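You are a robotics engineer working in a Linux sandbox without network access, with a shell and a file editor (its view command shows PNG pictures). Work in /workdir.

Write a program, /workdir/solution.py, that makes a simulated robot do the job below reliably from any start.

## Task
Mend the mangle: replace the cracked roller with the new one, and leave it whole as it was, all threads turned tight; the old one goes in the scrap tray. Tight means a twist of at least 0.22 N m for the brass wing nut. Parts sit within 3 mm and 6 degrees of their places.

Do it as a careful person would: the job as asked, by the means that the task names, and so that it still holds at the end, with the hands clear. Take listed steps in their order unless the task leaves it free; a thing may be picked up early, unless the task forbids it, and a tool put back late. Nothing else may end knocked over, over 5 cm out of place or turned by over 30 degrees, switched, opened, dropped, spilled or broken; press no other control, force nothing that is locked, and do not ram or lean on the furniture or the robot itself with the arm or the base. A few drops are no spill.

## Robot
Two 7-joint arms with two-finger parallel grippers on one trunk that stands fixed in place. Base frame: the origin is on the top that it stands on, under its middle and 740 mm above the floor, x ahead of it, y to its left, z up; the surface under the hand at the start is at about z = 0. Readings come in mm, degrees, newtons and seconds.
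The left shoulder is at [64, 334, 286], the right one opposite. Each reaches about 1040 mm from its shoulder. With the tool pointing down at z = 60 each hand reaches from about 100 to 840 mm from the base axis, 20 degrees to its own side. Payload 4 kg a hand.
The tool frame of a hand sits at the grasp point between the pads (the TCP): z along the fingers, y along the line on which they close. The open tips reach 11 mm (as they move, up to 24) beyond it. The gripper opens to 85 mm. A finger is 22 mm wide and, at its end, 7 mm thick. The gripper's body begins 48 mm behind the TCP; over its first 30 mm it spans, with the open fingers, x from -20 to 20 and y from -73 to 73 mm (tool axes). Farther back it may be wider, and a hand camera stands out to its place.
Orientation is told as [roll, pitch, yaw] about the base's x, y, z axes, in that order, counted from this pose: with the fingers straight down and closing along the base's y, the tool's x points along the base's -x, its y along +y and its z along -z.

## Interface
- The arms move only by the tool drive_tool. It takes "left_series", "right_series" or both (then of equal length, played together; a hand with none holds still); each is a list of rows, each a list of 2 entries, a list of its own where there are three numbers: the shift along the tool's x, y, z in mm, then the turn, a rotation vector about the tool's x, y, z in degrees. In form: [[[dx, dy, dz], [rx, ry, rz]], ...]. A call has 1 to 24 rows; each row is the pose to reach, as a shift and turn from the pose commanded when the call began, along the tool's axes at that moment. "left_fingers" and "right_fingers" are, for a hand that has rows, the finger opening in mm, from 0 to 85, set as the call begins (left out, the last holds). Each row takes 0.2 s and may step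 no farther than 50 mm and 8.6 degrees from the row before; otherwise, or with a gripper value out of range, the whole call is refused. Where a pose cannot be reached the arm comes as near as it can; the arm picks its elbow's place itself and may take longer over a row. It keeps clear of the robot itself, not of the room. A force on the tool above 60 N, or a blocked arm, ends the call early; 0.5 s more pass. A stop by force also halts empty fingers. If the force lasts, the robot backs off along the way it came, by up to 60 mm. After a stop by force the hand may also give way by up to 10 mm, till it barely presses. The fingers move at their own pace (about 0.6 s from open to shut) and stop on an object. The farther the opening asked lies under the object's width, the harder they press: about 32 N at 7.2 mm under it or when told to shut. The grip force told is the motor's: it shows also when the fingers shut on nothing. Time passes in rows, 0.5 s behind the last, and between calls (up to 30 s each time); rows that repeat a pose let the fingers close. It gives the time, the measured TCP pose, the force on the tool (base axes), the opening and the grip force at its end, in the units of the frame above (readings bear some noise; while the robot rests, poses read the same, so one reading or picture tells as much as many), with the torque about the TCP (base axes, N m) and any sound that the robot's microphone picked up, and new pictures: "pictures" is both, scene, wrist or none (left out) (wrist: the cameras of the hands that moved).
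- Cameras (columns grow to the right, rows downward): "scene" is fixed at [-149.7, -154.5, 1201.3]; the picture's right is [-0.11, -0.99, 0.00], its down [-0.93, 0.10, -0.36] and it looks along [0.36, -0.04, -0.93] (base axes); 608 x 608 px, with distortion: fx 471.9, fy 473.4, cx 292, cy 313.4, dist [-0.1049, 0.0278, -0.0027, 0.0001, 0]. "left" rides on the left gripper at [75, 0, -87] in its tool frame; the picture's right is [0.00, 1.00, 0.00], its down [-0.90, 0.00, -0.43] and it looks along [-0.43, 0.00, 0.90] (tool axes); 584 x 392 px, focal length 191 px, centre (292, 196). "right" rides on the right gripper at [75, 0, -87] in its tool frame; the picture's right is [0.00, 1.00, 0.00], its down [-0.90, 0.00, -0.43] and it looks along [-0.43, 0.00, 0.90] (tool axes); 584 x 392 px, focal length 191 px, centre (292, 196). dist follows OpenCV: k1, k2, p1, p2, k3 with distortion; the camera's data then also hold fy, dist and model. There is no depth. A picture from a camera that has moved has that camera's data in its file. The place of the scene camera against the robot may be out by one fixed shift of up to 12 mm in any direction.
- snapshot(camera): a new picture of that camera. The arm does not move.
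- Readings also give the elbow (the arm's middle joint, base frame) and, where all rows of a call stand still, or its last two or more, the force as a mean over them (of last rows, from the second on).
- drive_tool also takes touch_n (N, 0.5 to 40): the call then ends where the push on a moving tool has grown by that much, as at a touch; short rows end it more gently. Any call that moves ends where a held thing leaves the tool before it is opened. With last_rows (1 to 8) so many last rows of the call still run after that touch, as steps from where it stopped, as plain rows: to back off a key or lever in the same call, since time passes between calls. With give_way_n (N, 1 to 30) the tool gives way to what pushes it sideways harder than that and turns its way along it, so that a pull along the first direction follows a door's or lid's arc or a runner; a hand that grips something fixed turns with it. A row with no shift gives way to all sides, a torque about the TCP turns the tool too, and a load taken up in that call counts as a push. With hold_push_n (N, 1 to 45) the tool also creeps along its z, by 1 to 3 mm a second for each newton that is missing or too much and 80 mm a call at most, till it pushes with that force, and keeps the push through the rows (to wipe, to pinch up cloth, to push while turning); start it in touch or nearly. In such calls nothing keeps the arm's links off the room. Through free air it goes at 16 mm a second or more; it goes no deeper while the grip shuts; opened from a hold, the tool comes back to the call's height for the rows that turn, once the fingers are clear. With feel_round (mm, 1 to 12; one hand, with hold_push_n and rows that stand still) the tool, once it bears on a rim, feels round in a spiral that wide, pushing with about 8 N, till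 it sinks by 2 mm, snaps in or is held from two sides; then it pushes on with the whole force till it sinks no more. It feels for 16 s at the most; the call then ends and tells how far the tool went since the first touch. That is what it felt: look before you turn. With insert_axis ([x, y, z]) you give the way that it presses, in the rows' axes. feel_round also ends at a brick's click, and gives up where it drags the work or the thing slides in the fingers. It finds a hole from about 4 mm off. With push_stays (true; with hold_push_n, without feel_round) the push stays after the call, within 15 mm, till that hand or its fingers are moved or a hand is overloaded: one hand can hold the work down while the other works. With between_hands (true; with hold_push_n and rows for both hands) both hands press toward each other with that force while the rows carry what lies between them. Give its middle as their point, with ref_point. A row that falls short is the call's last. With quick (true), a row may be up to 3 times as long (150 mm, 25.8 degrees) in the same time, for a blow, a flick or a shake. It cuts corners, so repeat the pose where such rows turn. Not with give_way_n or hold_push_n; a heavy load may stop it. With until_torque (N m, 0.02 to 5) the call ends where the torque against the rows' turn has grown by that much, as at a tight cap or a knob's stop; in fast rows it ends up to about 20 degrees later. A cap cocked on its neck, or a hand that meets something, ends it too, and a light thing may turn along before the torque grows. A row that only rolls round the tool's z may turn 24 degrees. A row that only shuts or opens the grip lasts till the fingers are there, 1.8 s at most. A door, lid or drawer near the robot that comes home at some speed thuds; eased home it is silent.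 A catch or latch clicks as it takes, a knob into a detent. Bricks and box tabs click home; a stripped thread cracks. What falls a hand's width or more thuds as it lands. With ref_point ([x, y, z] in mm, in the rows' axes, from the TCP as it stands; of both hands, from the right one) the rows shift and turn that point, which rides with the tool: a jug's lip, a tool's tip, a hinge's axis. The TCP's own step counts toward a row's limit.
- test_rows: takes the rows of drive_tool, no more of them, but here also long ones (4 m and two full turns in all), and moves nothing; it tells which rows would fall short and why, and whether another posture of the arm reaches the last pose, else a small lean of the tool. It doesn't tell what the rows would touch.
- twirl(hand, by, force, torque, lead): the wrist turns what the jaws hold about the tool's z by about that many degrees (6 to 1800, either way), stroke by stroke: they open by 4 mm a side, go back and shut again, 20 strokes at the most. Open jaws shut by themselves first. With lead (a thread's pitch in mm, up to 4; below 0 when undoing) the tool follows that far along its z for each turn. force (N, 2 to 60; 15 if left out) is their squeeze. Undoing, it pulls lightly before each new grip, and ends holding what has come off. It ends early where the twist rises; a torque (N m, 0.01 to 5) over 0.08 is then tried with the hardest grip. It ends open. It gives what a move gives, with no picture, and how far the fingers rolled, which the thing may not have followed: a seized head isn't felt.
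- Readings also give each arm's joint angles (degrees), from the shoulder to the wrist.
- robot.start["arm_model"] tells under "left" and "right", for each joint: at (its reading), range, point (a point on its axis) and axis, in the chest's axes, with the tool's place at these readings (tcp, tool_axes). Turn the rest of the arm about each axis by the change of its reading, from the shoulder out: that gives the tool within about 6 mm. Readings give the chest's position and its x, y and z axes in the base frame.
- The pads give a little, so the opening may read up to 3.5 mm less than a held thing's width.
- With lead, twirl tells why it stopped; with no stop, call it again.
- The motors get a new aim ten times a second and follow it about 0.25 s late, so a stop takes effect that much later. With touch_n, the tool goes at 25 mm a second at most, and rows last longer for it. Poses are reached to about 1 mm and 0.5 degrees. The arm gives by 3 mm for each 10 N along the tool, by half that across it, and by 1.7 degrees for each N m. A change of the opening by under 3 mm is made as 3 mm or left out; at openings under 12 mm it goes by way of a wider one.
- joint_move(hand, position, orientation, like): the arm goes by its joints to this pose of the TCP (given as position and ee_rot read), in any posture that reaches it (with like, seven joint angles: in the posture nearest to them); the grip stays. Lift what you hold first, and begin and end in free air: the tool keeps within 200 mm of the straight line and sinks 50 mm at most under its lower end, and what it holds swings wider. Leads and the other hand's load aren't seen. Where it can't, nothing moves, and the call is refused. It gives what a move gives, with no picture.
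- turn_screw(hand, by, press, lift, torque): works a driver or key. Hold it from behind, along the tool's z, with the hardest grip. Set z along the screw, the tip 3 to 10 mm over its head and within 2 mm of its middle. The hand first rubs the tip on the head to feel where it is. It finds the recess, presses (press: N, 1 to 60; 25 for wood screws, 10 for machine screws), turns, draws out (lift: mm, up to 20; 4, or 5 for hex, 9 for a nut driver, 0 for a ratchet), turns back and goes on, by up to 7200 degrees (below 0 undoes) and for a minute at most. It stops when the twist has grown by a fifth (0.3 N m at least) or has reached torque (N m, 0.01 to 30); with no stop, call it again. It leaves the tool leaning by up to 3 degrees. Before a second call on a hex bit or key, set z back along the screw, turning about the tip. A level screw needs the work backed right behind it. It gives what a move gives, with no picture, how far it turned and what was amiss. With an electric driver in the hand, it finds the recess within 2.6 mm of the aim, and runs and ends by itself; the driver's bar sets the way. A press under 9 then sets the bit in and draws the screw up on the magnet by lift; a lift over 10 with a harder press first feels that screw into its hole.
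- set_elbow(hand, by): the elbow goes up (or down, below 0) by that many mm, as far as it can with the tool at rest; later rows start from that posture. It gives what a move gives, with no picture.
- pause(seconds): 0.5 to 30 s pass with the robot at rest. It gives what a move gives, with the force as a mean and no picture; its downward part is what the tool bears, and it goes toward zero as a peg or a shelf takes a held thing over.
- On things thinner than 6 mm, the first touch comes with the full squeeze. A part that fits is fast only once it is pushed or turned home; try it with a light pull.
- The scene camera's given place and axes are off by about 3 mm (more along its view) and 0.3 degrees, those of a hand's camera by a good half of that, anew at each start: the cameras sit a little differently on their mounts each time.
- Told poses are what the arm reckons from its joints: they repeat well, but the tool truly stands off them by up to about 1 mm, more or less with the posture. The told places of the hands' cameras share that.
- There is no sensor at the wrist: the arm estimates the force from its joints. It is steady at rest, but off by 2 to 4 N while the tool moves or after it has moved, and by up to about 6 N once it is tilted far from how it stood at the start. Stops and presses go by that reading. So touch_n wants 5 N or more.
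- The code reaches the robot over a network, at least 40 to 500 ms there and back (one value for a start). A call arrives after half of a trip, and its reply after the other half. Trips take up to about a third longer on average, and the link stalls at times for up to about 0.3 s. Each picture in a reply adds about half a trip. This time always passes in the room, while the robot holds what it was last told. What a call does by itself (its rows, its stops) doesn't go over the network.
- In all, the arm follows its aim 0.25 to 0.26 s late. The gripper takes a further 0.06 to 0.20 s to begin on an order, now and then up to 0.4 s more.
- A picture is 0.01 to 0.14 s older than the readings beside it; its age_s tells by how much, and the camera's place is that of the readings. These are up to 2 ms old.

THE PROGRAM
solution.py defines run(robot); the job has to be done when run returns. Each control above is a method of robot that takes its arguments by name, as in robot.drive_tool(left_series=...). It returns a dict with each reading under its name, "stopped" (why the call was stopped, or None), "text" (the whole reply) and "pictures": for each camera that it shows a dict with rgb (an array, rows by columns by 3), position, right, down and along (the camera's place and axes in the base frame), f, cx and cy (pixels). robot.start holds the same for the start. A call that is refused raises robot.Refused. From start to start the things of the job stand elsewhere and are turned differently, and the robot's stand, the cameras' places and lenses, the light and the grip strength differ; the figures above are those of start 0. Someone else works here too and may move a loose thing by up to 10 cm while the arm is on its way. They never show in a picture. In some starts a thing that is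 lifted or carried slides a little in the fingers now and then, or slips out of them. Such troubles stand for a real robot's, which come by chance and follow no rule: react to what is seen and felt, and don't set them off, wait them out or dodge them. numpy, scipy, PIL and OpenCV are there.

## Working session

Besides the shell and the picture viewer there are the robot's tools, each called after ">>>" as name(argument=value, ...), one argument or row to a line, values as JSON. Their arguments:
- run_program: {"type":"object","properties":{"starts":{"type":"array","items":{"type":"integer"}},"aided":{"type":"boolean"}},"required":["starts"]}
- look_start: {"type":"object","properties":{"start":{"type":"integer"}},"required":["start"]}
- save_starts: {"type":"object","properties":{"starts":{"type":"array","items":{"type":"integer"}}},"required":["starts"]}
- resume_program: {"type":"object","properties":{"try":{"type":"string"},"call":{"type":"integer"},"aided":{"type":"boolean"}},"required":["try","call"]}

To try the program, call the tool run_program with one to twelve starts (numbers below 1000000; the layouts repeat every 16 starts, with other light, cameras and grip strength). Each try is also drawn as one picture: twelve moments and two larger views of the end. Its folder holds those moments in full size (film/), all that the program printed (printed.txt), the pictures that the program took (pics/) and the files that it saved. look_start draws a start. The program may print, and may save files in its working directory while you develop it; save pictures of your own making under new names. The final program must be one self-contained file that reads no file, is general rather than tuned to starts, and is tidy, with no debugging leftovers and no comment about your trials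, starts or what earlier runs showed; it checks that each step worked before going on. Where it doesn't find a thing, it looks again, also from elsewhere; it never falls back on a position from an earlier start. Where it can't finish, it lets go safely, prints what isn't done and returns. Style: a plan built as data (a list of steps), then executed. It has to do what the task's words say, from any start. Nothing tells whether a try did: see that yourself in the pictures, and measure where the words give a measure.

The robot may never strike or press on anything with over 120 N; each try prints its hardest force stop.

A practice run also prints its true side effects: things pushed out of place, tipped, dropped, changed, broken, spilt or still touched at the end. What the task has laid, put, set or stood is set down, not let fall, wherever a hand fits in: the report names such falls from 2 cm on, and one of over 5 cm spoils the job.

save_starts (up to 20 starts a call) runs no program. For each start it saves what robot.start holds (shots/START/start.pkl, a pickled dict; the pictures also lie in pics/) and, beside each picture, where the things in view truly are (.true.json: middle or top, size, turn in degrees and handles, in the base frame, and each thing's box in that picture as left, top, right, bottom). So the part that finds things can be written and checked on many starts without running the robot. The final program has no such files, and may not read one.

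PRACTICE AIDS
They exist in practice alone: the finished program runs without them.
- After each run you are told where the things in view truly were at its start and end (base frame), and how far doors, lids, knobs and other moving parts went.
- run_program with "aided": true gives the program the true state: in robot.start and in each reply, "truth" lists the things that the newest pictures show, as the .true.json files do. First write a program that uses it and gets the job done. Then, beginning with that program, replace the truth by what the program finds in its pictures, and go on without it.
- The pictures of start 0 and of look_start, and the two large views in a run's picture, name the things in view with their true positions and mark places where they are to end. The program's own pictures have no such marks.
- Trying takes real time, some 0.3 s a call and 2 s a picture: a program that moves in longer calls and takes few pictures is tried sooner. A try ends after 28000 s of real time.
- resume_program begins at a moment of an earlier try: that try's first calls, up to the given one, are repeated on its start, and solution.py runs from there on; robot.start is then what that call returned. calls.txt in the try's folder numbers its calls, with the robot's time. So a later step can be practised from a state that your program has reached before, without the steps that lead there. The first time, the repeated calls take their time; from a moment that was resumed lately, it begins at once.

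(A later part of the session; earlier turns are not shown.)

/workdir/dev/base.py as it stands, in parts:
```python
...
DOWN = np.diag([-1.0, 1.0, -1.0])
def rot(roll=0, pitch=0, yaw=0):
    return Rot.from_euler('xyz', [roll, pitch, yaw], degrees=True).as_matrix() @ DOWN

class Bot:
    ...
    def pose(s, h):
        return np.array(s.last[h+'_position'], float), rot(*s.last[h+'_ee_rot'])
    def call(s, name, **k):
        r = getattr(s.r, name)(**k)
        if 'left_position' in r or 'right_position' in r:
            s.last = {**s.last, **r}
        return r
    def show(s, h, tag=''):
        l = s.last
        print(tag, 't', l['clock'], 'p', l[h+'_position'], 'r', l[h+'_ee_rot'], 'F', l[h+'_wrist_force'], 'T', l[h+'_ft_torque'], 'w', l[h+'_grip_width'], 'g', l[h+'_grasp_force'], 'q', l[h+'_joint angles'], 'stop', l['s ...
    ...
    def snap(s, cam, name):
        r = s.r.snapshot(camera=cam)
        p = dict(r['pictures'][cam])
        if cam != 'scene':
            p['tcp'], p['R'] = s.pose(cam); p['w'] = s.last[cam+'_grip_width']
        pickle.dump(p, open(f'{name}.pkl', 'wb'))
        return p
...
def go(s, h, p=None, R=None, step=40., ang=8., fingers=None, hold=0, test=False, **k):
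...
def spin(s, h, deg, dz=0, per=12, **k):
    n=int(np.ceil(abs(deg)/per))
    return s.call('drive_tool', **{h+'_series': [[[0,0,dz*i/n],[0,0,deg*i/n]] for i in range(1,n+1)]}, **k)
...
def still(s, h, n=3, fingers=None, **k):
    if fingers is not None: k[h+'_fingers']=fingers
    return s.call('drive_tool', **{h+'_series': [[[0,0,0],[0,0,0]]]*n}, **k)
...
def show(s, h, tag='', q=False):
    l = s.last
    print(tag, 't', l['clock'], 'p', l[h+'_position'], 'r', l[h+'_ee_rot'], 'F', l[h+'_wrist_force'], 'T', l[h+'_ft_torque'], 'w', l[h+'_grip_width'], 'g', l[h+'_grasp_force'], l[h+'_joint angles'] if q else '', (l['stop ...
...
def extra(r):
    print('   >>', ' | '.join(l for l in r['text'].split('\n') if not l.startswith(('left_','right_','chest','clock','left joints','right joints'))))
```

View /workdir/dev/a.png

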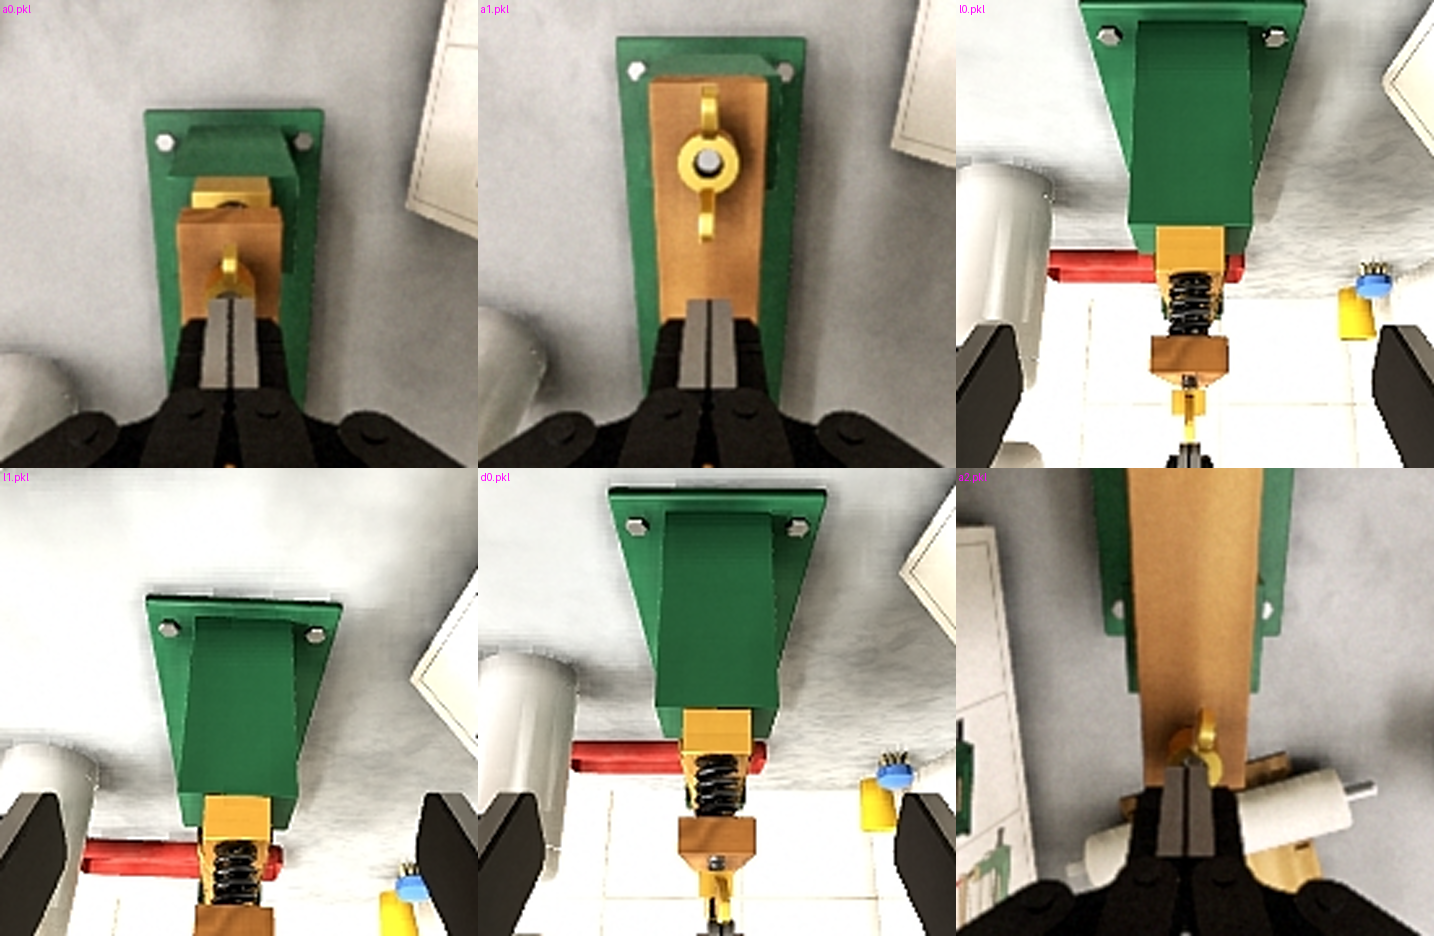

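```bash
cd /workdir && tail -1 runs/005_start4/calls.txt
cat > dev/e5.py <<'E'
def run(robot):
    b = Bot(robot); h='right'
    b.call('pause', seconds=0.5)
    R=rot(0,0,-90)
    b.go(h,[245,-109,250],R); b.snap(h,'a0','nut')
    b.go(h,[245,-150,250],R); b.snap(h,'a1'); b.snap('left','l0')
    b.go(h,[245,-109,240],rot(0,0,-158)); b.snap('left','l1','nut')
    b.go(h,[245,-109,250],rot(0,0,90))
    R=rot(0,0,90)
    for dy in [3,2,1.2,0]:
        b.go(h,[245,-109+dy,238],R); b.go(h,[245,-109+dy,235],R); b.show(h,'  over')
        r=b.call('drive_tool',right_series=[[[0,0,0.7*i],[0,0,0]] for i in range(1,20)],touch_n=6); b.show(h,f'touch {dy}')
        b.snap('left',f'd{dy}','nut')
        if dy: b.call('drive_tool',right_series=[[[0,0,-4],[0,0,0]]]); b.show(h,'  up')
    b.snap(h,'a2')
E
sed -i "s/\[:150\])/[:30]+'..'+(l['stopped'] or '')[45:80])/" dev/base.py
cat dev/base.py dev/e5.py > solution.py
```

```text
108 194.8 s snapshot
```

>>> resume_program(
  try="005_start4",
  call=108,
  aided=true,
)

```text
start 4: the program ran to its end; ended at 225 s after 29 calls; force stops 0; side effects: mangle wing0 is still touched; picture: runs/007_start4/film.png
truly, at the start (base frame, mm): new roller middle [227.0, 64.0, 28.0], turned 19.0 degrees; pressure bar middle [245.0, -250.0, 186.0], turned -90.0 degrees; bearing block middle [245.0, -119.0, 137.0], turned 90.0 degrees; coil spring middle [245.0, -109.0, 163.0], turned -90.0 degrees; bearing block middle [245.0, -381.0, 137.0], turned -90.0 degrees; coil spring middle [245.0, -391.0, 163.0], turned -90.0 degrees; brass wing nut middle [245.0, -109.0, 204.0], turned -90.0 degrees; brass wing nut middle [245.0, -391.0, 204.0], turned -90.0 degrees; cracked roller middle [245.0, -250.0, 126.0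], turned -90.0 degrees; mangle scrap top [170.0, -610.0, 4.0], turned -90.0 degrees; mangle leaflet middle [474.0, 50.0, 133.0], turned -93.0 degrees; table mangle crank middle [245.0, -283.0, 74.0], turned to 0.0 degrees (shut 0.0, open 360.0)
truly, at the end (base frame, mm): new roller middle [227.0, 64.0, 28.0], turned 19.0 degrees; pressure bar middle [245.0, -250.0, 186.0], turned -90.0 degrees; bearing block middle [245.0, -119.0, 137.0], turned 90.0 degrees; coil spring middle [245.0, -109.0, 163.0], turned -90.0 degrees; bearing block middle [245.0, -381.0, 137.0], turned -90.0 degrees; coil spring middle [245.0, -391.0, 163.0], turned -90.0 degrees; brass wing nut middle [245.0, -109.0, 212.0], turned -112.0 degrees; brass wing nut middle [245.0, -391.0, 204.0], turned -90.0 degrees; cracked roller middle [245.0, -250.0, 126.0], turned -90.0 degrees; roller rest middle [215.0, 101.0, 6.0], turned -71.0 degrees; table mangle crank middle [245.0, -283.0, 74.0], turned to 0.0 degrees (shut 0.0, open 360.0); mangle leaflet middle [474.0, 50.0, 133.0], turned -93.0 degrees
truly, parts that move: table mangle crank turns from 0 (shut) to 360 (open) degrees: 0 at the start, 0 to 0 on the way, 0 at the end
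   truth nut [([245.0, -108.0, 234.0], 68.0, 0, [223.0, 245.0]), ([245.0, -391.0, 204.0], -90.0, 0, [194.0, 215.0])]
   truth nut [([245.0, -108.0, 224.0], 0.0, 0, [213.0, 234.0]), ([245.0, -391.0, 204.0], -90.0, 0, [194.0, 215.0])]
  over t 204.4 p [245.0, -105.9, 235.5] r [-0.1, 0.0, 90.0] F [0.1, -0.7, 0.3] T [0.04, 0.07, 0.09] w 15.0 g 32.0  ..
touch 3 t 206.6 p [244.8, -105.5, 232.7] r [-0.1, 0.0, 90.0] F [-0.1, -0.9, 0.7] T [0.0, 0.02, 0.06] w 15.0 g 31.6  stopped in row 8 (right hand):..he tool changed by as much as was a
   truth nut [([245.0, -106.0, 216.0], -112.0, 0, [206.0, 227.0]), ([245.0, -391.0, 204.0], -90.0, 0, [194.0, 215.0])]
  up t 207.7 p [244.9, -105.3, 236.8] r [-0.1, 0.0, 90.1] F [-1.3, -0.5, 0.1] T [0.1, -0.23, -0.03] w 15.0 g 31.8  ..
  over t 209.4 p [245.6, -107.4, 234.9] r [0.1, -0.3, 89.6] F [-0.6, -1.3, 0.5] T [0.23, -0.06, 0.01] w 15.0 g 31.5  ..
touch 2 t 211.8 p [245.2, -108.2, 231.9] r [0.1, -0.3, 89.7] F [-0.9, -0.7, 1.4] T [0.02, -0.13, 0.09] w 15.0 g 31.4  stopped in row 9 (right hand):..he tool changed by as much as was a
   truth nut [([245.0, -108.0, 215.0], -113.0, 0, [205.0, 226.0]), ([245.0, -391.0, 204.0], -90.0, 0, [194.0, 215.0])]
  up t 212.8 p [245.4, -107.4, 235.6] r [0.1, -0.3, 89.7] F [0.5, -1.3, 0.1] T [0.14, 0.02, -0.04] w 15.0 g 32.0  ..
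  over t 214.6 p [244.6, -108.3, 235.2] r [0.1, -0.3, 89.6] F [-0.9, -0.5, -0.2] T [0.0, -0.28, 0.04] w 15.0 g 31.9  ..
touch 1.2 t 217.8 p [244.8, -108.5, 228.4] r [0.1, -0.3, 89.7] F [-0.5, -0.6, -0.2] T [-0.16, -0.18, 0.02] w 15.0 g 31.9  stopped in row 13 (right hand)..the tool changed by as much as was 
   truth nut [([245.0, -109.0, 212.0], -113.0, 0, [201.0, 222.0]), ([245.0, -391.0, 204.0], -90.0, 0, [194.0, 215.0])]
  up t 218.9 p [244.0, -107.6, 232.7] r [0.1, -0.3, 89.7] F [-1.4, 0.1, -2.1] T [-0.05, -0.22, 0.02] w 15.0 g 31.8  ..
  over t 220.6 p [245.5, -107.9, 235.2] r [-0.2, 0.1, 90.2] F [-0.4, 0.3, -0.9] T [-0.1, -0.13, 0.01] w 15.0 g 32.5  ..
touch 0 t 224.1 p [244.8, -108.3, 228.7] r [-0.2, 0.1, 90.2] F [-0.1, 1.1, 0.0] T [-0.26, -0.1, -0.13] w 15.0 g 31.9  stopped in row 14 (right hand)..the tool changed by as much as was 
   truth nut [([245.0, -109.0, 212.0], -112.0, 0, [201.0, 222.0]), ([245.0, -391.0, 204.0], -90.0, 0, [194.0, 215.0])]
```

```bash
cd /workdir; R=$(ls -d runs/* | tail -1); echo $R; tail -1 $R/calls.txt; head -6 $R/printed.txt; python3 dev/mont.py $R/{a0,a1,l0,l1,d0,a2}.pkl -s 2.6 --crop 200,120,384,300 -c 3 -o dev/a.png
```

```text
runs/007_start4
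137 224.4 s snapshot
   truth nut [([245.0, -108.0, 234.0], 68.0, 0, [223.0, 245.0]), ([245.0, -391.0, 204.0], -90.0, 0, [194.0, 215.0])]
   truth nut [([245.0, -108.0, 224.0], 0.0, 0, [213.0, 234.0]), ([245.0, -391.0, 204.0], -90.0, 0, [194.0, 215.0])]
  over t 204.4 p [245.0, -105.9, 235.5] r [-0.1, 0.0, 90.0] F [0.1, -0.7, 0.3] T [0.04, 0.07, 0.09] w 15.0 g 32.0  ..
touch 3 t 206.6 p [244.8, -105.5, 232.7] r [-0.1, 0.0, 90.0] F [-0.1, -0.9, 0.7] T [0.0, 0.02, 0.06] w 15.0 g 31.6  stopped in row 8 (right hand):..he tool changed by as much as was a
   truth nut [([245.0, -106.0, 216.0], -112.0, 0, [206.0, 227.0]), ([245.0, -391.0, 204.0], -90.0, 0, [194.0, 215.0])]
  up t 207.7 p [244.9, -105.3, 236.8] r [-0.1, 0.0, 90.1] F [-1.3, -0.5, 0.1] T [0.1, -0.23, -0.03] w 15.0 g 31.8  ..
```

View /workdir/dev/a.png

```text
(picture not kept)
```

```bash
cd /workdir && cat > dev/e6.py <<'E'
def run(robot):
    b = Bot(robot); h='right'
    b.call('pause', seconds=0.5)
    b.spin(h,305,0,per=24); b.show(h,'back',1)
    for i in range(8):
        r=b.spin(h,335,1.25,per=15, until_torque=0.25); b.show(h,'turn',1)
        if i in (0,4,5) or r['stopped']: b.snap(h,f'n{i}','nut')
        if r['stopped']: extra(r); break
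        rows=[[[0,0,0],[0,0,0]]]*3+[[[0,0,0],[0,0,-335*k/14]] for k in range(1,15)]
        b.call('drive_tool',right_series=rows,right_fingers=52); b.show(h,'  ret',1)
        b.still(h,1,fingers=0); b.show(h,'  grip')
    for i in range(14):
        r=b.spin(h,3,0.01,per=1.5); b.show(h,'tight')
        if 'sound' in r['text']: extra(r)
        if i%3==2: b.snap(h,f't{i}','nut')
E
cat dev/base.py dev/e6.py > solution.py
```

```text
(no output)
```

>>> resume_program(
  try="007_start4",
  call=137,
  aided=true,
)

```text
start 4: the program ran to its end; ended at 259 s after 26 calls; force stops 0; side effects: mangle wing0 is still touched; picture: runs/008_start4/film.png
truly, at the start (base frame, mm): new roller middle [227.0, 64.0, 28.0], turned 19.0 degrees; pressure bar middle [245.0, -250.0, 186.0], turned -90.0 degrees; bearing block middle [245.0, -119.0, 137.0], turned 90.0 degrees; coil spring middle [245.0, -109.0, 163.0], turned -90.0 degrees; bearing block middle [245.0, -381.0, 137.0], turned -90.0 degrees; coil spring middle [245.0, -391.0, 163.0], turned -90.0 degrees; brass wing nut middle [245.0, -109.0, 204.0], turned -90.0 degrees; brass wing nut middle [245.0, -391.0, 204.0], turned -90.0 degrees; cracked roller middle [245.0, -250.0, 126.0], turned -90.0 degrees; mangle scrap top [170.0, -610.0, 4.0], turned -90.0 degrees; mangle leaflet middle [474.0, 50.0, 133.0], turned -93.0 degrees; table mangle crank middle [245.0, -283.0, 74.0], turned to 0.0 degrees (shut 0.0, open 360.0)
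truly, at the end (base frame, mm): new roller middle [227.0, 64.0, 28.0], turned 19.0 degrees; pressure bar middle [245.0, -250.0, 186.0], turned -90.0 degrees; bearing block middle [245.0, -119.0, 137.0], turned 90.0 degrees; coil spring middle [245.0, -109.0, 163.0], turned -90.0 degrees; bearing block middle [245.0, -381.0, 137.0], turned -90.0 degrees; coil spring middle [245.0, -391.0, 163.0], turned -90.0 degrees; brass wing nut middle [245.0, -109.0, 211.0], turned -9.0 degrees; brass wing nut middle [245.0, -391.0, 204.0], turned -90.0 degrees; cracked roller middle [245.0, -250.0, 126.0], turned -90.0 degrees; roller rest middle [215.0, 101.0, 6.0], turned -71.0 degrees; table mangle crank middle [245.0, -283.0, 74.0], turned to 0.0 degrees (shut 0.0, open 360.0); mangle leaflet middle [474.0, 50.0, 133.0], turned -93.0 degrees
truly, parts that move: table mangle crank turns from 0 (shut) to 360 (open) degrees: 0 at the start, 0 to 0 on the way, 0 at the end
, -0.1] w 16.0 g 31.7 [86.3, 2.6, 38.3, 120.3, -1.7, 57.6, -16.9] stopped in row 9 (right hand):..w by the amount asked; the commande
   truth nut [([245.0, -109.0, 211.0], 33.0, 0, [201.0, 222.0]), ([245.0, -391.0, 204.0], -90.0, 0, [194.0, 215.0])]
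   >> stopped in row 9 (right hand): the torque grew by the amount asked; the commanded pose is now the measured one
tight t 244.1 p [245.2, -108.7, 228.2] r [0.1, 0.1, -152.6] F [0.7, -1.6, 0.0] T [0.13, 0.03, -0.09] w 16.0 g 30.9  ..
tight t 245.2 p [245.2, -108.7, 228.2] r [0.1, 0.1, -155.8] F [0.9, -1.2, -0.9] T [0.09, 0.03, 0.01] w 16.0 g 31.6  ..
tight t 246.2 p [245.2, -108.7, 228.2] r [0.1, 0.1, -158.6] F [1.3, -0.8, -0.7] T [0.07, 0.07, -0.03] w 16.0 g 31.8  ..
   truth nut [([245.0, -109.0, 211.0], 24.0, 0, [200.0, 222.0]), ([245.0, -391.0, 204.0], -90.0, 0, [194.0, 215.0])]
tight t 247.5 p [245.2, -108.7, 228.2] r [0.1, 0.1, -161.6] F [0.9, -1.5, -0.9] T [0.26, 0.0, -0.05] w 16.0 g 31.5  ..
tight t 248.6 p [245.2, -108.7, 228.2] r [0.1, 0.1, -164.6] F [1.0, -1.2, -0.3] T [0.2, 0.06, -0.07] w 16.0 g 32.4  ..
tight t 249.6 p [245.2, -108.8, 228.1] r [0.1, 0.1, -167.7] F [0.7, -1.0, -0.6] T [0.13, 0.03, -0.01] w 16.0 g 32.4  ..
   truth nut [([245.0, -109.0, 211.0], 15.0, 0, [200.0, 222.0]), ([245.0, -391.0, 204.0], -90.0, 0, [194.0, 215.0])]
tight t 250.9 p [245.2, -108.8, 228.1] r [0.1, 0.1, -170.8] F [0.2, -0.1, -0.8] T [-0.02, -0.1, 0.01] w 16.0 g 31.6  ..
tight t 251.9 p [245.2, -108.8, 228.1] r [0.1, 0.1, -173.6] F [0.2, 0.5, -0.3] T [-0.1, -0.05, -0.09] w 16.0 g 32.0  ..
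tight t 253.0 p [245.3, -108.8, 228.1] r [0.1, 0.1, -176.7] F [0.6, 0.8, -0.2] T [-0.09, -0.02, -0.05] w 16.0 g 31.7  ..
   truth nut [([245.0, -109.0, 211.0], 6.0, 0, [200.0, 222.0]), ([245.0, -391.0, 204.0], -90.0, 0, [194.0, 215.0])]
tight t 254.3 p [245.3, -108.9, 228.1] r [0.1, 0.1, -179.7] F [0.9, 0.6, -0.2] T [0.0, 0.08, -0.04] w 16.0 g 31.7  ..
tight t 255.3 p [245.3, -108.9, 228.1] r [0.1, 0.1, 177.3] F [0.3, 0.0, 0.0] T [0.14, -0.04, 0.05] w 16.0 g 32.2  ..
tight t 256.4 p [245.3, -108.9, 228.1] r [0.1, 0.1, 174.4] F [0.6, 0.3, -0.3] T [-0.05, 0.03, 0.08] w 16.0 g 31.8  ..
   truth nut [([245.0, -109.0, 211.0], -3.0, 0, [200.0, 222.0]), ([245.0, -391.0, 204.0], -90.0, 0, [194.0, 215.0])]
tight t 257.7 p [245.3, -108.9, 228.1] r [0.1, 0.1, 171.5] F [0.2, 0.6, 0.3] T [-0.11, 0.04, 0.12] w 16.0 g 31.6  ..
tight t 258.7 p [245.3, -109.0, 228.1] r [0.1, 0.1, 168.3] F [1.2, 0.6, -0.5] T [-0.16, 0.14, 0.14] w 16.0 g 32.0  ..
```

```bash
cd /workdir; R=$(ls -d runs/* | tail -1); echo $R; tail -1 $R/calls.txt; head -28 $R/printed.txt | sed 's/, (\[245.0, -391.*//'
```

```text
runs/008_start4
163 258.7 s drive_tool
back t 229.1 p [245.2, -109.1, 228.4] r [0.0, -0.5, -4.6] F [1.8, -6.7, -2.3] T [0.0, 0.14, 0.11] w 15.0 g 31.8 [118.0, 43.3, 112.9, 121.0, -39.7, 81.1, -175.5] ..
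turn t 230.0 p [245.2, -109.1, 228.4] r [-0.1, -0.5, -4.7] F [1.7, -6.6, -2.7] T [-0.01, 0.11, 0.12] w 15.0 g 31.7 [117.9, 43.3, 112.9, 121.0, -39.7, 81.1, -175.6] ..
   truth nut [([245.0, -109.0, 211.0], 153.0, 0, [201.0, 222.0])
  ret t 237.7 p [245.0, -107.7, 228.9] r [0.4, 0.0, -29.2] F [-0.4, -0.6, -1.2] T [0.03, -0.23, -0.05] w 52.0 g 0.0 [18.1, 4.5, -33.7, 118.5, 2.9, 57.4, 97.6] ..
  grip t 239.1 p [244.3, -108.8, 228.8] r [0.1, 0.0, -29.3] F [-2.7, -2.8, -0.1] T [0.12, -0.23, -0.12] w 16.0 g 31.6  ..
turn t 242.8 p [245.2, -108.6, 228.2] r [0.1, 0.1, -149.8] F [1.3, -1.5, -0.7] T [0.03, 0.06, -0.1] w 16.0 g 31.7 [86.3, 2.6, 38.3, 120.3, -1.7, 57.6, -16.9] stopped in row 9 (right hand):..w by the amount asked; the commande
   truth nut [([245.0, -109.0, 211.0], 33.0, 0, [201.0, 222.0])
   >> stopped in row 9 (right hand): the torque grew by the amount asked; the commanded pose is now the measured one
tight t 244.1 p [245.2, -108.7, 228.2] r [0.1, 0.1, -152.6] F [0.7, -1.6, 0.0] T [0.13, 0.03, -0.09] w 16.0 g 30.9  ..
tight t 245.2 p [245.2, -108.7, 228.2] r [0.1, 0.1, -155.8] F [0.9, -1.2, -0.9] T [0.09, 0.03, 0.01] w 16.0 g 31.6  ..
tight t 246.2 p [245.2, -108.7, 228.2] r [0.1, 0.1, -158.6] F [1.3, -0.8, -0.7] T [0.07, 0.07, -0.03] w 16.0 g 31.8  ..
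   truth nut [([245.0, -109.0, 211.0], 24.0, 0, [200.0, 222.0])
tight t 247.5 p [245.2, -108.7, 228.2] r [0.1, 0.1, -161.6] F [0.9, -1.5, -0.9] T [0.26, 0.0, -0.05] w 16.0 g 31.5  ..
tight t 248.6 p [245.2, -108.7, 228.2] r [0.1, 0.1, -164.6] F [1.0, -1.2, -0.3] T [0.2, 0.06, -0.07] w 16.0 g 32.4  ..
tight t 249.6 p [245.2, -108.8, 228.1] r [0.1, 0.1, -167.7] F [0.7, -1.0, -0.6] T [0.13, 0.03, -0.01] w 16.0 g 32.4  ..
   truth nut [([245.0, -109.0, 211.0], 15.0, 0, [200.0, 222.0])
tight t 250.9 p [245.2, -108.8, 228.1] r [0.1, 0.1, -170.8] F [0.2, -0.1, -0.8] T [-0.02, -0.1, 0.01] w 16.0 g 31.6  ..
tight t 251.9 p [245.2, -108.8, 228.1] r [0.1, 0.1, -173.6] F [0.2, 0.5, -0.3] T [-0.1, -0.05, -0.09] w 16.0 g 32.0  ..
tight t 253.0 p [245.3, -108.8, 228.1] r [0.1, 0.1, -176.7] F [0.6, 0.8, -0.2] T [-0.09, -0.02, -0.05] w 16.0 g 31.7  ..
   truth nut [([245.0, -109.0, 211.0], 6.0, 0, [200.0, 222.0])
tight t 254.3 p [245.3, -108.9, 228.1] r [0.1, 0.1, -179.7] F [0.9, 0.6, -0.2] T [0.0, 0.08, -0.04] w 16.0 g 31.7  ..
tight t 255.3 p [245.3, -108.9, 228.1] r [0.1, 0.1, 177.3] F [0.3, 0.0, 0.0] T [0.14, -0.04, 0.05] w 16.0 g 32.2  ..
tight t 256.4 p [245.3, -108.9, 228.1] r [0.1, 0.1, 174.4] F [0.6, 0.3, -0.3] T [-0.05, 0.03, 0.08] w 16.0 g 31.8  ..
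   truth nut [([245.0, -109.0, 211.0], -3.0, 0, [200.0, 222.0])
tight t 257.7 p [245.3, -108.9, 228.1] r [0.1, 0.1, 171.5] F [0.2, 0.6, 0.3] T [-0.11, 0.04, 0.12] w 16.0 g 31.6  ..
tight t 258.7 p [245.3, -109.0, 228.1] r [0.1, 0.1, 168.3] F [1.2, 0.6, -0.5] T [-0.16, 0.14, 0.14] w 16.0 g 32.0  ..
```

```bash
cd /workdir && cat > dev/e6.py <<'E'
def run(robot):
    b = Bot(robot); h='right'
    b.call('pause', seconds=0.5)
    b.spin(h,100,0.3,per=15); b.show(h,'turn',1)
    for i in range(8):
        rows=[[[0,0,0],[0,0,0]]]*3+[[[0,0,0],[0,0,-340*k/15]] for k in range(1,16)]
        b.call('drive_tool',right_series=rows,right_fingers=52); b.show(h,'  ret',1)
        b.still(h,1,fingers=0); b.show(h,'  grip')
        r=b.spin(h,340,1.25,per=15, until_torque=0.45); b.show(h,'turn',1)
        if i in (0,3) or r['stopped']: b.snap(h,f'n{i}','nut')
        if r['stopped']: extra(r); break
    for i in range(15):
        r=b.spin(h,3,0.01,per=1.5); b.show(h,'tight')
        if 'sound' in r['text'] or 'heard' in r['text']: extra(r)
        if i%3==2: b.snap(h,f't{i}','nut')
    extra(r)
E
cat dev/base.py dev/e6.py > solution.py
```

```text
(no output)
```

>>> resume_program(
  try="008_start4",
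  call=163,
  aided=true,
)

```text
start 4: the program ran to its end; ended at 360 s after 43 calls; force stops 0; side effects: mangle wing0 is still touched; picture: runs/009_start4/film.png
truly, at the start (base frame, mm): new roller middle [227.0, 64.0, 28.0], turned 19.0 degrees; pressure bar middle [245.0, -250.0, 186.0], turned -90.0 degrees; bearing block middle [245.0, -119.0, 137.0], turned 90.0 degrees; coil spring middle [245.0, -109.0, 163.0], turned -90.0 degrees; bearing block middle [245.0, -381.0, 137.0], turned -90.0 degrees; coil spring middle [245.0, -391.0, 163.0], turned -90.0 degrees; brass wing nut middle [245.0, -109.0, 204.0], turned -90.0 degrees; brass wing nut middle [245.0, -391.0, 204.0], turned -90.0 degrees; cracked roller middle [245.0, -250.0, 126.0], turned -90.0 degrees; mangle scrap top [170.0, -610.0, 4.0], turned -90.0 degrees; mangle leaflet middle [474.0, 50.0, 133.0], turned -93.0 degrees; table mangle crank middle [245.0, -283.0, 74.0], turned to 0.0 degrees (shut 0.0, open 360.0)
truly, at the end (base frame, mm): new roller middle [227.0, 64.0, 28.0], turned 19.0 degrees; pressure bar middle [245.0, -250.0, 186.0], turned -90.0 degrees; bearing block middle [245.0, -119.0, 137.0], turned 90.0 degrees; coil spring middle [245.0, -109.0, 163.0], turned -90.0 degrees; bearing block middle [245.0, -381.0, 137.0], turned -90.0 degrees; coil spring middle [245.0, -391.0, 163.0], turned -90.0 degrees; brass wing nut middle [245.0, -109.0, 204.0], turned -170.0 degrees; brass wing nut middle [245.0, -391.0, 204.0], turned -90.0 degrees; cracked roller middle [245.0, -250.0, 126.0], turned -90.0 degrees; mangle scrap top [170.0, -610.0, 4.0], turned -90.0 degrees; roller rest middle [215.0, 101.0, 6.0], turned -71.0 degrees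; table mangle crank middle [245.0, -283.0, 74.0], turned to 0.0 degrees (shut 0.0, open 360.0); mangle leaflet middle [474.0, 50.0, 133.0], turned -93.0 degrees
truly, parts that move: table mangle crank turns from 0 (shut) to 360 (open) degrees: 0 at the start, 0 to 0 on the way, 0 at the end
> stopped in row 3 (right hand): the torque grew by the amount asked; the commanded pose is now the measured one
tight t 344.0 p [245.3, -108.7, 221.7] r [-0.1, -0.1, 20.6] F [1.7, -1.2, -1.2] T [0.03, 0.02, 0.17] w 15.0 g 31.3  ..
tight t 345.0 p [245.0, -108.8, 221.7] r [-0.2, -0.1, 17.9] F [1.0, -1.4, -0.5] T [0.13, 0.0, 0.38] w 15.0 g 32.3  ..
tight t 346.1 p [245.0, -108.8, 221.6] r [-0.2, -0.1, 15.1] F [1.0, -1.1, -1.5] T [-0.02, 0.08, 0.33] w 15.3 g 31.8  ..
   truth nut [([245.0, -109.0, 204.0], -139.0, 0, [194.0, 215.0]), ([245.0, -391.0, 204.0], -90.0, 0, [194.0, 215.0])]
tight t 347.3 p [245.0, -108.8, 221.6] r [-0.2, -0.1, 12.3] F [1.1, -1.0, -1.3] T [0.02, 0.08, 0.43] w 15.3 g 31.7  ..
tight t 348.4 p [245.0, -108.8, 221.6] r [-0.2, -0.1, 9.0] F [0.3, -1.9, -1.9] T [0.47, -0.07, 0.48] w 15.3 g 31.9  ..
tight t 349.4 p [245.0, -108.8, 221.6] r [-0.2, -0.1, 6.5] F [0.6, -2.4, 0.2] T [-0.05, 0.16, 0.5] w 15.6 g 31.6  ..
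   truth nut [([245.0, -109.0, 204.0], -147.0, 0, [194.0, 215.0]), ([245.0, -391.0, 204.0], -90.0, 0, [194.0, 215.0])]
tight t 350.7 p [245.0, -108.8, 221.6] r [-0.3, -0.1, 3.5] F [0.9, -2.3, 1.6] T [0.09, -0.05, 0.76] w 15.6 g 32.5  ..
tight t 351.8 p [245.0, -108.9, 221.6] r [-0.2, -0.1, 0.4] F [0.6, -1.4, -0.9] T [0.41, -0.19, 0.61] w 15.6 g 31.9  ..
tight t 352.8 p [244.9, -108.9, 221.6] r [-0.2, -0.1, -2.4] F [0.7, -2.5, 1.0] T [-0.12, 0.18, 0.68] w 16.0 g 32.1  ..
   truth nut [([245.0, -109.0, 204.0], -154.0, 0, [194.0, 215.0]), ([245.0, -391.0, 204.0], -90.0, 0, [194.0, 215.0])]
tight t 354.1 p [244.9, -108.9, 221.6] r [-0.2, -0.1, -5.2] F [-0.2, 0.3, -0.4] T [0.09, -0.38, 0.68] w 16.0 g 31.6  ..
tight t 355.1 p [244.9, -108.9, 221.6] r [-0.3, 0.0, -8.2] F [-1.6, -2.6, 3.1] T [-0.28, 0.21, 0.84] w 16.0 g 31.5  ..
tight t 356.2 p [245.0, -108.9, 221.6] r [-0.2, 0.1, -11.0] F [0.3, 0.0, -0.8] T [0.04, -0.31, 0.8] w 16.3 g 31.5  ..
   truth nut [([245.0, -109.0, 204.0], -162.0, 0, [194.0, 215.0]), ([245.0, -391.0, 204.0], -90.0, 0, [194.0, 215.0])]
tight t 357.5 p [244.9, -109.0, 221.6] r [-0.1, 0.0, -14.1] F [0.2, -1.1, -0.5] T [0.06, -0.27, 1.03] w 16.3 g 31.8  ..
tight t 358.6 p [244.9, -108.9, 221.5] r [-0.2, 0.0, -16.8] F [-2.7, -3.1, 1.2] T [0.08, -0.31, 1.15] w 16.7 g 31.9  ..
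tight t 359.6 p [245.0, -108.9, 221.5] r [-0.2, 0.0, -19.7] F [0.3, -0.7, -0.4] T [0.16, -0.31, 1.14] w 16.7 g 32.1  ..
   truth nut [([245.0, -109.0, 204.0], -170.0, 0, [194.0, 215.0]), ([245.0, -391.0, 204.0], -90.0, 0, [194.0, 215.0])]
   >>
```

```bash
cd /workdir; R=$(ls -d runs/* | tail -1); echo $R; tail -1 $R/calls.txt; head -26 $R/printed.txt | sed 's/, (\[245.0, -391.*//'
```

```text
runs/009_start4
206 359.7 s snapshot
turn t 262.0 p [244.5, -109.6, 227.6] r [0.0, 0.0, 68.1] F [-3.3, -4.0, -1.0] T [0.07, -0.21, 0.02] w 16.0 g 31.7 [127.9, 15.7, 94.9, 121.1, -17.9, 61.5, -136.0] ..
  ret t 268.8 p [245.9, -108.7, 228.7] r [-0.1, 0.0, 48.6] F [0.4, 1.3, -0.4] T [-0.19, 0.01, 0.09] w 52.0 g 0.0 [-15.0, 36.6, -98.2, 117.6, 38.2, 72.8, 130.3] ..
  grip t 270.2 p [245.5, -108.4, 228.3] r [-0.2, 0.1, 48.5] F [0.2, 1.4, 0.3] T [-0.25, -0.07, 0.1] w 15.0 g 31.9  ..
turn t 276.1 p [245.0, -108.3, 227.0] r [-0.2, -0.1, 68.1] F [-0.6, 0.9, -0.8] T [-0.14, 0.03, 0.08] w 15.0 g 32.0 [126.6, 8.7, 86.5, 121.2, -10.0, 58.5, -146.8] ..
   truth nut [([245.0, -109.0, 209.0], -89.0, 0, [199.0, 220.0])
  ret t 283.1 p [245.4, -108.6, 227.0] r [0.0, -0.2, 48.5] F [0.3, -1.8, -0.6] T [0.08, -0.15, -0.04] w 52.0 g 0.0 [-14.9, 37.3, -98.8, 118.0, 39.0, 72.9, 129.2] ..
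  grip t 284.4 p [245.0, -108.7, 227.1] r [-0.1, -0.2, 48.4] F [-1.2, -2.0, 0.2] T [0.19, -0.18, -0.05] w 15.0 g 31.5  ..
turn t 290.2 p [245.0, -108.8, 225.6] r [-0.1, 0.0, 68.2] F [1.3, -2.0, -0.3] T [0.12, 0.03, -0.02] w 15.0 g 32.2 [125.6, 9.0, 85.9, 121.3, -10.5, 58.5, -146.0] ..
  ret t 297.0 p [245.3, -108.5, 225.7] r [-0.2, 0.0, 48.7] F [0.4, -1.0, -1.0] T [0.02, 0.01, -0.07] w 52.0 g 0.0 [-13.3, 40.6, -100.8, 118.0, 41.4, 75.7, 125.6] ..
  grip t 298.3 p [245.2, -108.5, 225.6] r [-0.2, 0.0, 48.4] F [1.0, -0.5, -0.6] T [-0.1, 0.09, -0.08] w 15.0 g 32.1  ..
turn t 305.5 p [244.9, -108.5, 224.3] r [0.0, 0.0, 68.5] F [1.4, -0.4, 0.2] T [0.0, 0.1, 0.06] w 15.0 g 31.7 [118.4, 5.8, 75.2, 121.3, -6.7, 57.5, -151.2] ..
  ret t 312.2 p [245.3, -108.2, 223.8] r [-0.2, -0.2, 48.6] F [1.2, 0.1, 0.8] T [0.01, -0.01, 0.03] w 52.0 g 0.1 [-11.3, 45.6, -104.3, 118.4, 45.0, 79.8, 119.8] ..
  grip t 313.5 p [245.1, -108.3, 224.8] r [-0.3, -0.1, 48.4] F [-0.2, -1.0, 1.1] T [0.15, -0.05, 0.05] w 15.0 g 31.7  ..
turn t 319.3 p [245.0, -108.6, 223.5] r [-0.1, -0.1, 68.4] F [-0.2, 0.4, -0.1] T [-0.11, -0.03, -0.08] w 15.0 g 31.7 [108.6, 4.0, 63.2, 121.4, -4.3, 56.7, -154.7] ..
   truth nut [([245.0, -109.0, 206.0], -89.0, 0, [195.0, 216.0])
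  ret t 326.2 p [245.5, -108.2, 223.1] r [-0.1, -0.3, 48.4] F [0.3, 0.6, -0.5] T [-0.02, 0.02, -0.06] w 52.0 g 0.0 [-10.9, 46.3, -104.7, 118.5, 45.5, 80.3, 118.9] ..
  grip t 327.5 p [245.2, -108.5, 223.5] r [-0.2, -0.2, 48.4] F [0.3, -0.5, -0.3] T [0.08, 0.02, -0.01] w 15.0 g 31.9  ..
turn t 333.3 p [245.1, -108.4, 222.0] r [-0.1, -0.1, 68.3] F [-1.5, -0.2, 0.3] T [0.06, -0.15, -0.06] w 15.0 g 31.7 [106.5, 4.0, 60.9, 121.6, -4.2, 56.4, -155.1] ..
  ret t 340.1 p [245.3, -108.2, 221.7] r [-0.2, 0.0, 48.6] F [0.6, 0.2, -2.9] T [-0.15, 0.06, -0.04] w 52.0 g 0.0 [-10.9, 45.7, -103.9, 118.5, 45.1, 79.7, 119.7] ..
  grip t 341.4 p [245.5, -108.1, 221.7] r [-0.1, -0.1, 48.3] F [0.6, 0.3, -2.6] T [-0.04, 0.04, -0.11] w 15.0 g 31.3  ..
turn t 342.7 p [245.5, -108.6, 221.7] r [-0.1, -0.1, 22.9] F [1.5, -0.3, -0.3] T [0.01, -0.01, -0.21] w 15.0 g 31.5 [-13.7, 39.1, -98.9, 118.4, 40.6, 73.6, 101.5] stopped in row 3 (right hand):..w by the amount asked; the commande
   truth nut [([245.0, -109.0, 204.0], -137.0, 0, [194.0, 215.0])
   >> stopped in row 3 (right hand): the torque grew by the amount asked; the commanded pose is now the measured one
tight t 344.0 p [245.3, -108.7, 221.7] r [-0.1, -0.1, 20.6] F [1.7, -1.2, -1.2] T [0.03, 0.02, 0.17] w 15.0 g 31.3  ..
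tight t 345.0 p [245.0, -108.8, 221.7] r [-0.2, -0.1, 17.9] F [1.0, -1.4, -0.5] T [0.13, 0.0, 0.38] w 15.0 g 32.3  ..
tight t 346.1 p [245.0, -108.8, 221.6] r [-0.2, -0.1, 15.1] F [1.0, -1.1, -1.5] T [-0.02, 0.08, 0.33] w 15.3 g 31.8  ..
```

```bash
cd /workdir && cat > dev/q.py <<'E'
def near(r,name,p):
    L=[t for t in r['truth'] if name in t['name'] and 'centre' in t]
    return min(L,key=lambda t:np.linalg.norm(np.array(t['centre'][:2])-p[:2])) if L else None
def ts(t): return None if t is None else (t['centre'],t['yaw'],t['tilt'],t['foot_top_z'])
def down(b,h,d,step=1.5,n=6):
    k=min(24,int(np.ceil(d/step))); R=b.pose(h)[1]
    return b.call('drive_tool',**{h+'_series':[[(R.T@np.array([0,0,-d*i/k])).tolist(),[0,0,0]] for i in range(1,k+1)]},touch_n=n)
def look(b,h,tag,name):
    r=b.snap(h,tag); t=near(r,name,b.pose(h)[0]); b.show(h,tag); print('      ',name,ts(t)); return t
def unscrew(b,h,x,y,yaw0,tag):
    b.go(h,[x,y,280],rot(0,0,yaw0),fingers=52); look(b,h,tag+'_hov','nut')
    b.go(h,[x,y,228],rot(0,0,yaw0)); b.go(h,[x,y,220.5],rot(0,0,yaw0))
    for i in range(18):
        b.still(h,1,fingers=0)
        d=180 if i==0 else 160
        rows=[[[0,0,-0.625*k/8],[0,0,-d*k/8]] for k in range(1,9)]+[[[0,0,-3.6],[0,0,-d]]]*3
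        z0=b.pose(h)[0][2]
        b.call('drive_tool',**{h+'_series':rows}); dz=b.pose(h)[0][2]-z0
        if i in(0,5) or i>10: b.show(h,f'turn {i} {dz:.1f}',1)
        if dz>2.2: break
        rows=[[[0,0,3],[0,0,0]]]*3+[[[0,0,3],[0,0,160*k/7]] for k in range(1,8)]
        b.call('drive_tool',**{h+'_series':rows,h+'_fingers':52})
    b.go(h,[x,y,270]); look(b,h,tag+'_held','nut')
def park(b,h,x,y,ztcp,w,tag,name,R=None):
    b.go(h,[x,y,270],R); b.go(h,[x,y,ztcp+12],R); look(b,h,tag+'_low',name)
    down(b,h,24); b.show(h,'  set')
    b.still(h,1,fingers=w); look(b,h,tag+'_open',name)
    p,R=b.pose(h); b.go(h,p+[0,0,35]); b.go(h,p+[0,0,35]-R[:,0]*50); look(b,h,tag+'_left',name)
    b.go(h,[x,y,270])
def take(b,h,x,y,z,yaw,w,tag,name):
    R=rot(0,0,yaw)
    b.go(h,[x,y,270],R,fingers=w); b.go(h,np.array([x,y,240])-R[:,0]*50,R); look(b,h,tag+'_hov',name)
    b.go(h,[x,y,240],R); b.go(h,[x,y,z+8],R); b.go(h,[x,y,z],R)
    b.still(h,1,fingers=0); look(b,h,tag+'_grip',name)
    r=b.go(h,[x,y,275],R,step=10); look(b,h,tag+'_held',name)
E
cat > dev/e7.py <<'E'
def run(robot):
    b = Bot(robot); h='right'
    def ee(R): return Rot.from_matrix(R@DOWN).as_euler('xyz',degrees=True).tolist()
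    b.go('left',[330,250,420],rot(0,0,-90)); b.show('left','',1)
    r=b.call('joint_move', hand=h, position=[330,-300,400], orientation=[0,0,180], like=[7,0,0,100,0,80,0]); b.show(h,'jm',1)
    b.snap(h,'over')
    X,Y=245,-250
    unscrew(b,h,X,Y+141,90,'n0'); park(b,h,345,-250,26,45,'n0','nut',rot(0,0,-90))
    unscrew(b,h,X,Y-141,90,'n1'); park(b,h,345,-330,26,45,'n1','nut',rot(0,0,-90))
    take(b,h,X,Y,203,-90,60,'bar','bar'); park(b,h,490,-400,25,55,'bar','bar')
    take(b,h,X,Y+141,182,-90,50,'s0','spring'); park(b,h,345,-410,34,45,'s0','spring')
    take(b,h,X,Y-141,182,90,50,'s1','spring'); park(b,h,345,-490,34,45,'s1','spring')
    take(b,h,X,Y-133,155,90,55,'b1','block'); park(b,h,415,-400,29,55,'b1','block')
    take(b,h,X,Y+133,155,-90,55,'b0','block'); park(b,h,415,-280,29,55,'b0','block')
    take(b,h,X,Y,137,-90,70,'old','cracked'); park(b,h,170,-610,38,60,'old','cracked',rot(0,0,180))
    b.go(h,[X,Y+60,240],rot(0,0,-90)); b.snap(h,'empty0')
    b.go(h,[X,Y+50,160],rot(0,0,-90)); b.snap(h,'empty1')
    b.go(h,[X,Y-80,160],rot(0,0,-90),fingers=85); b.snap(h,'empty2')
    b.go(h,[X,Y-80,260],rot(0,0,-90))
    b.snap('scene','sc')
E
cat dev/base.py dev/q.py dev/e7.py > solution.py
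```

```text
(no output)
```

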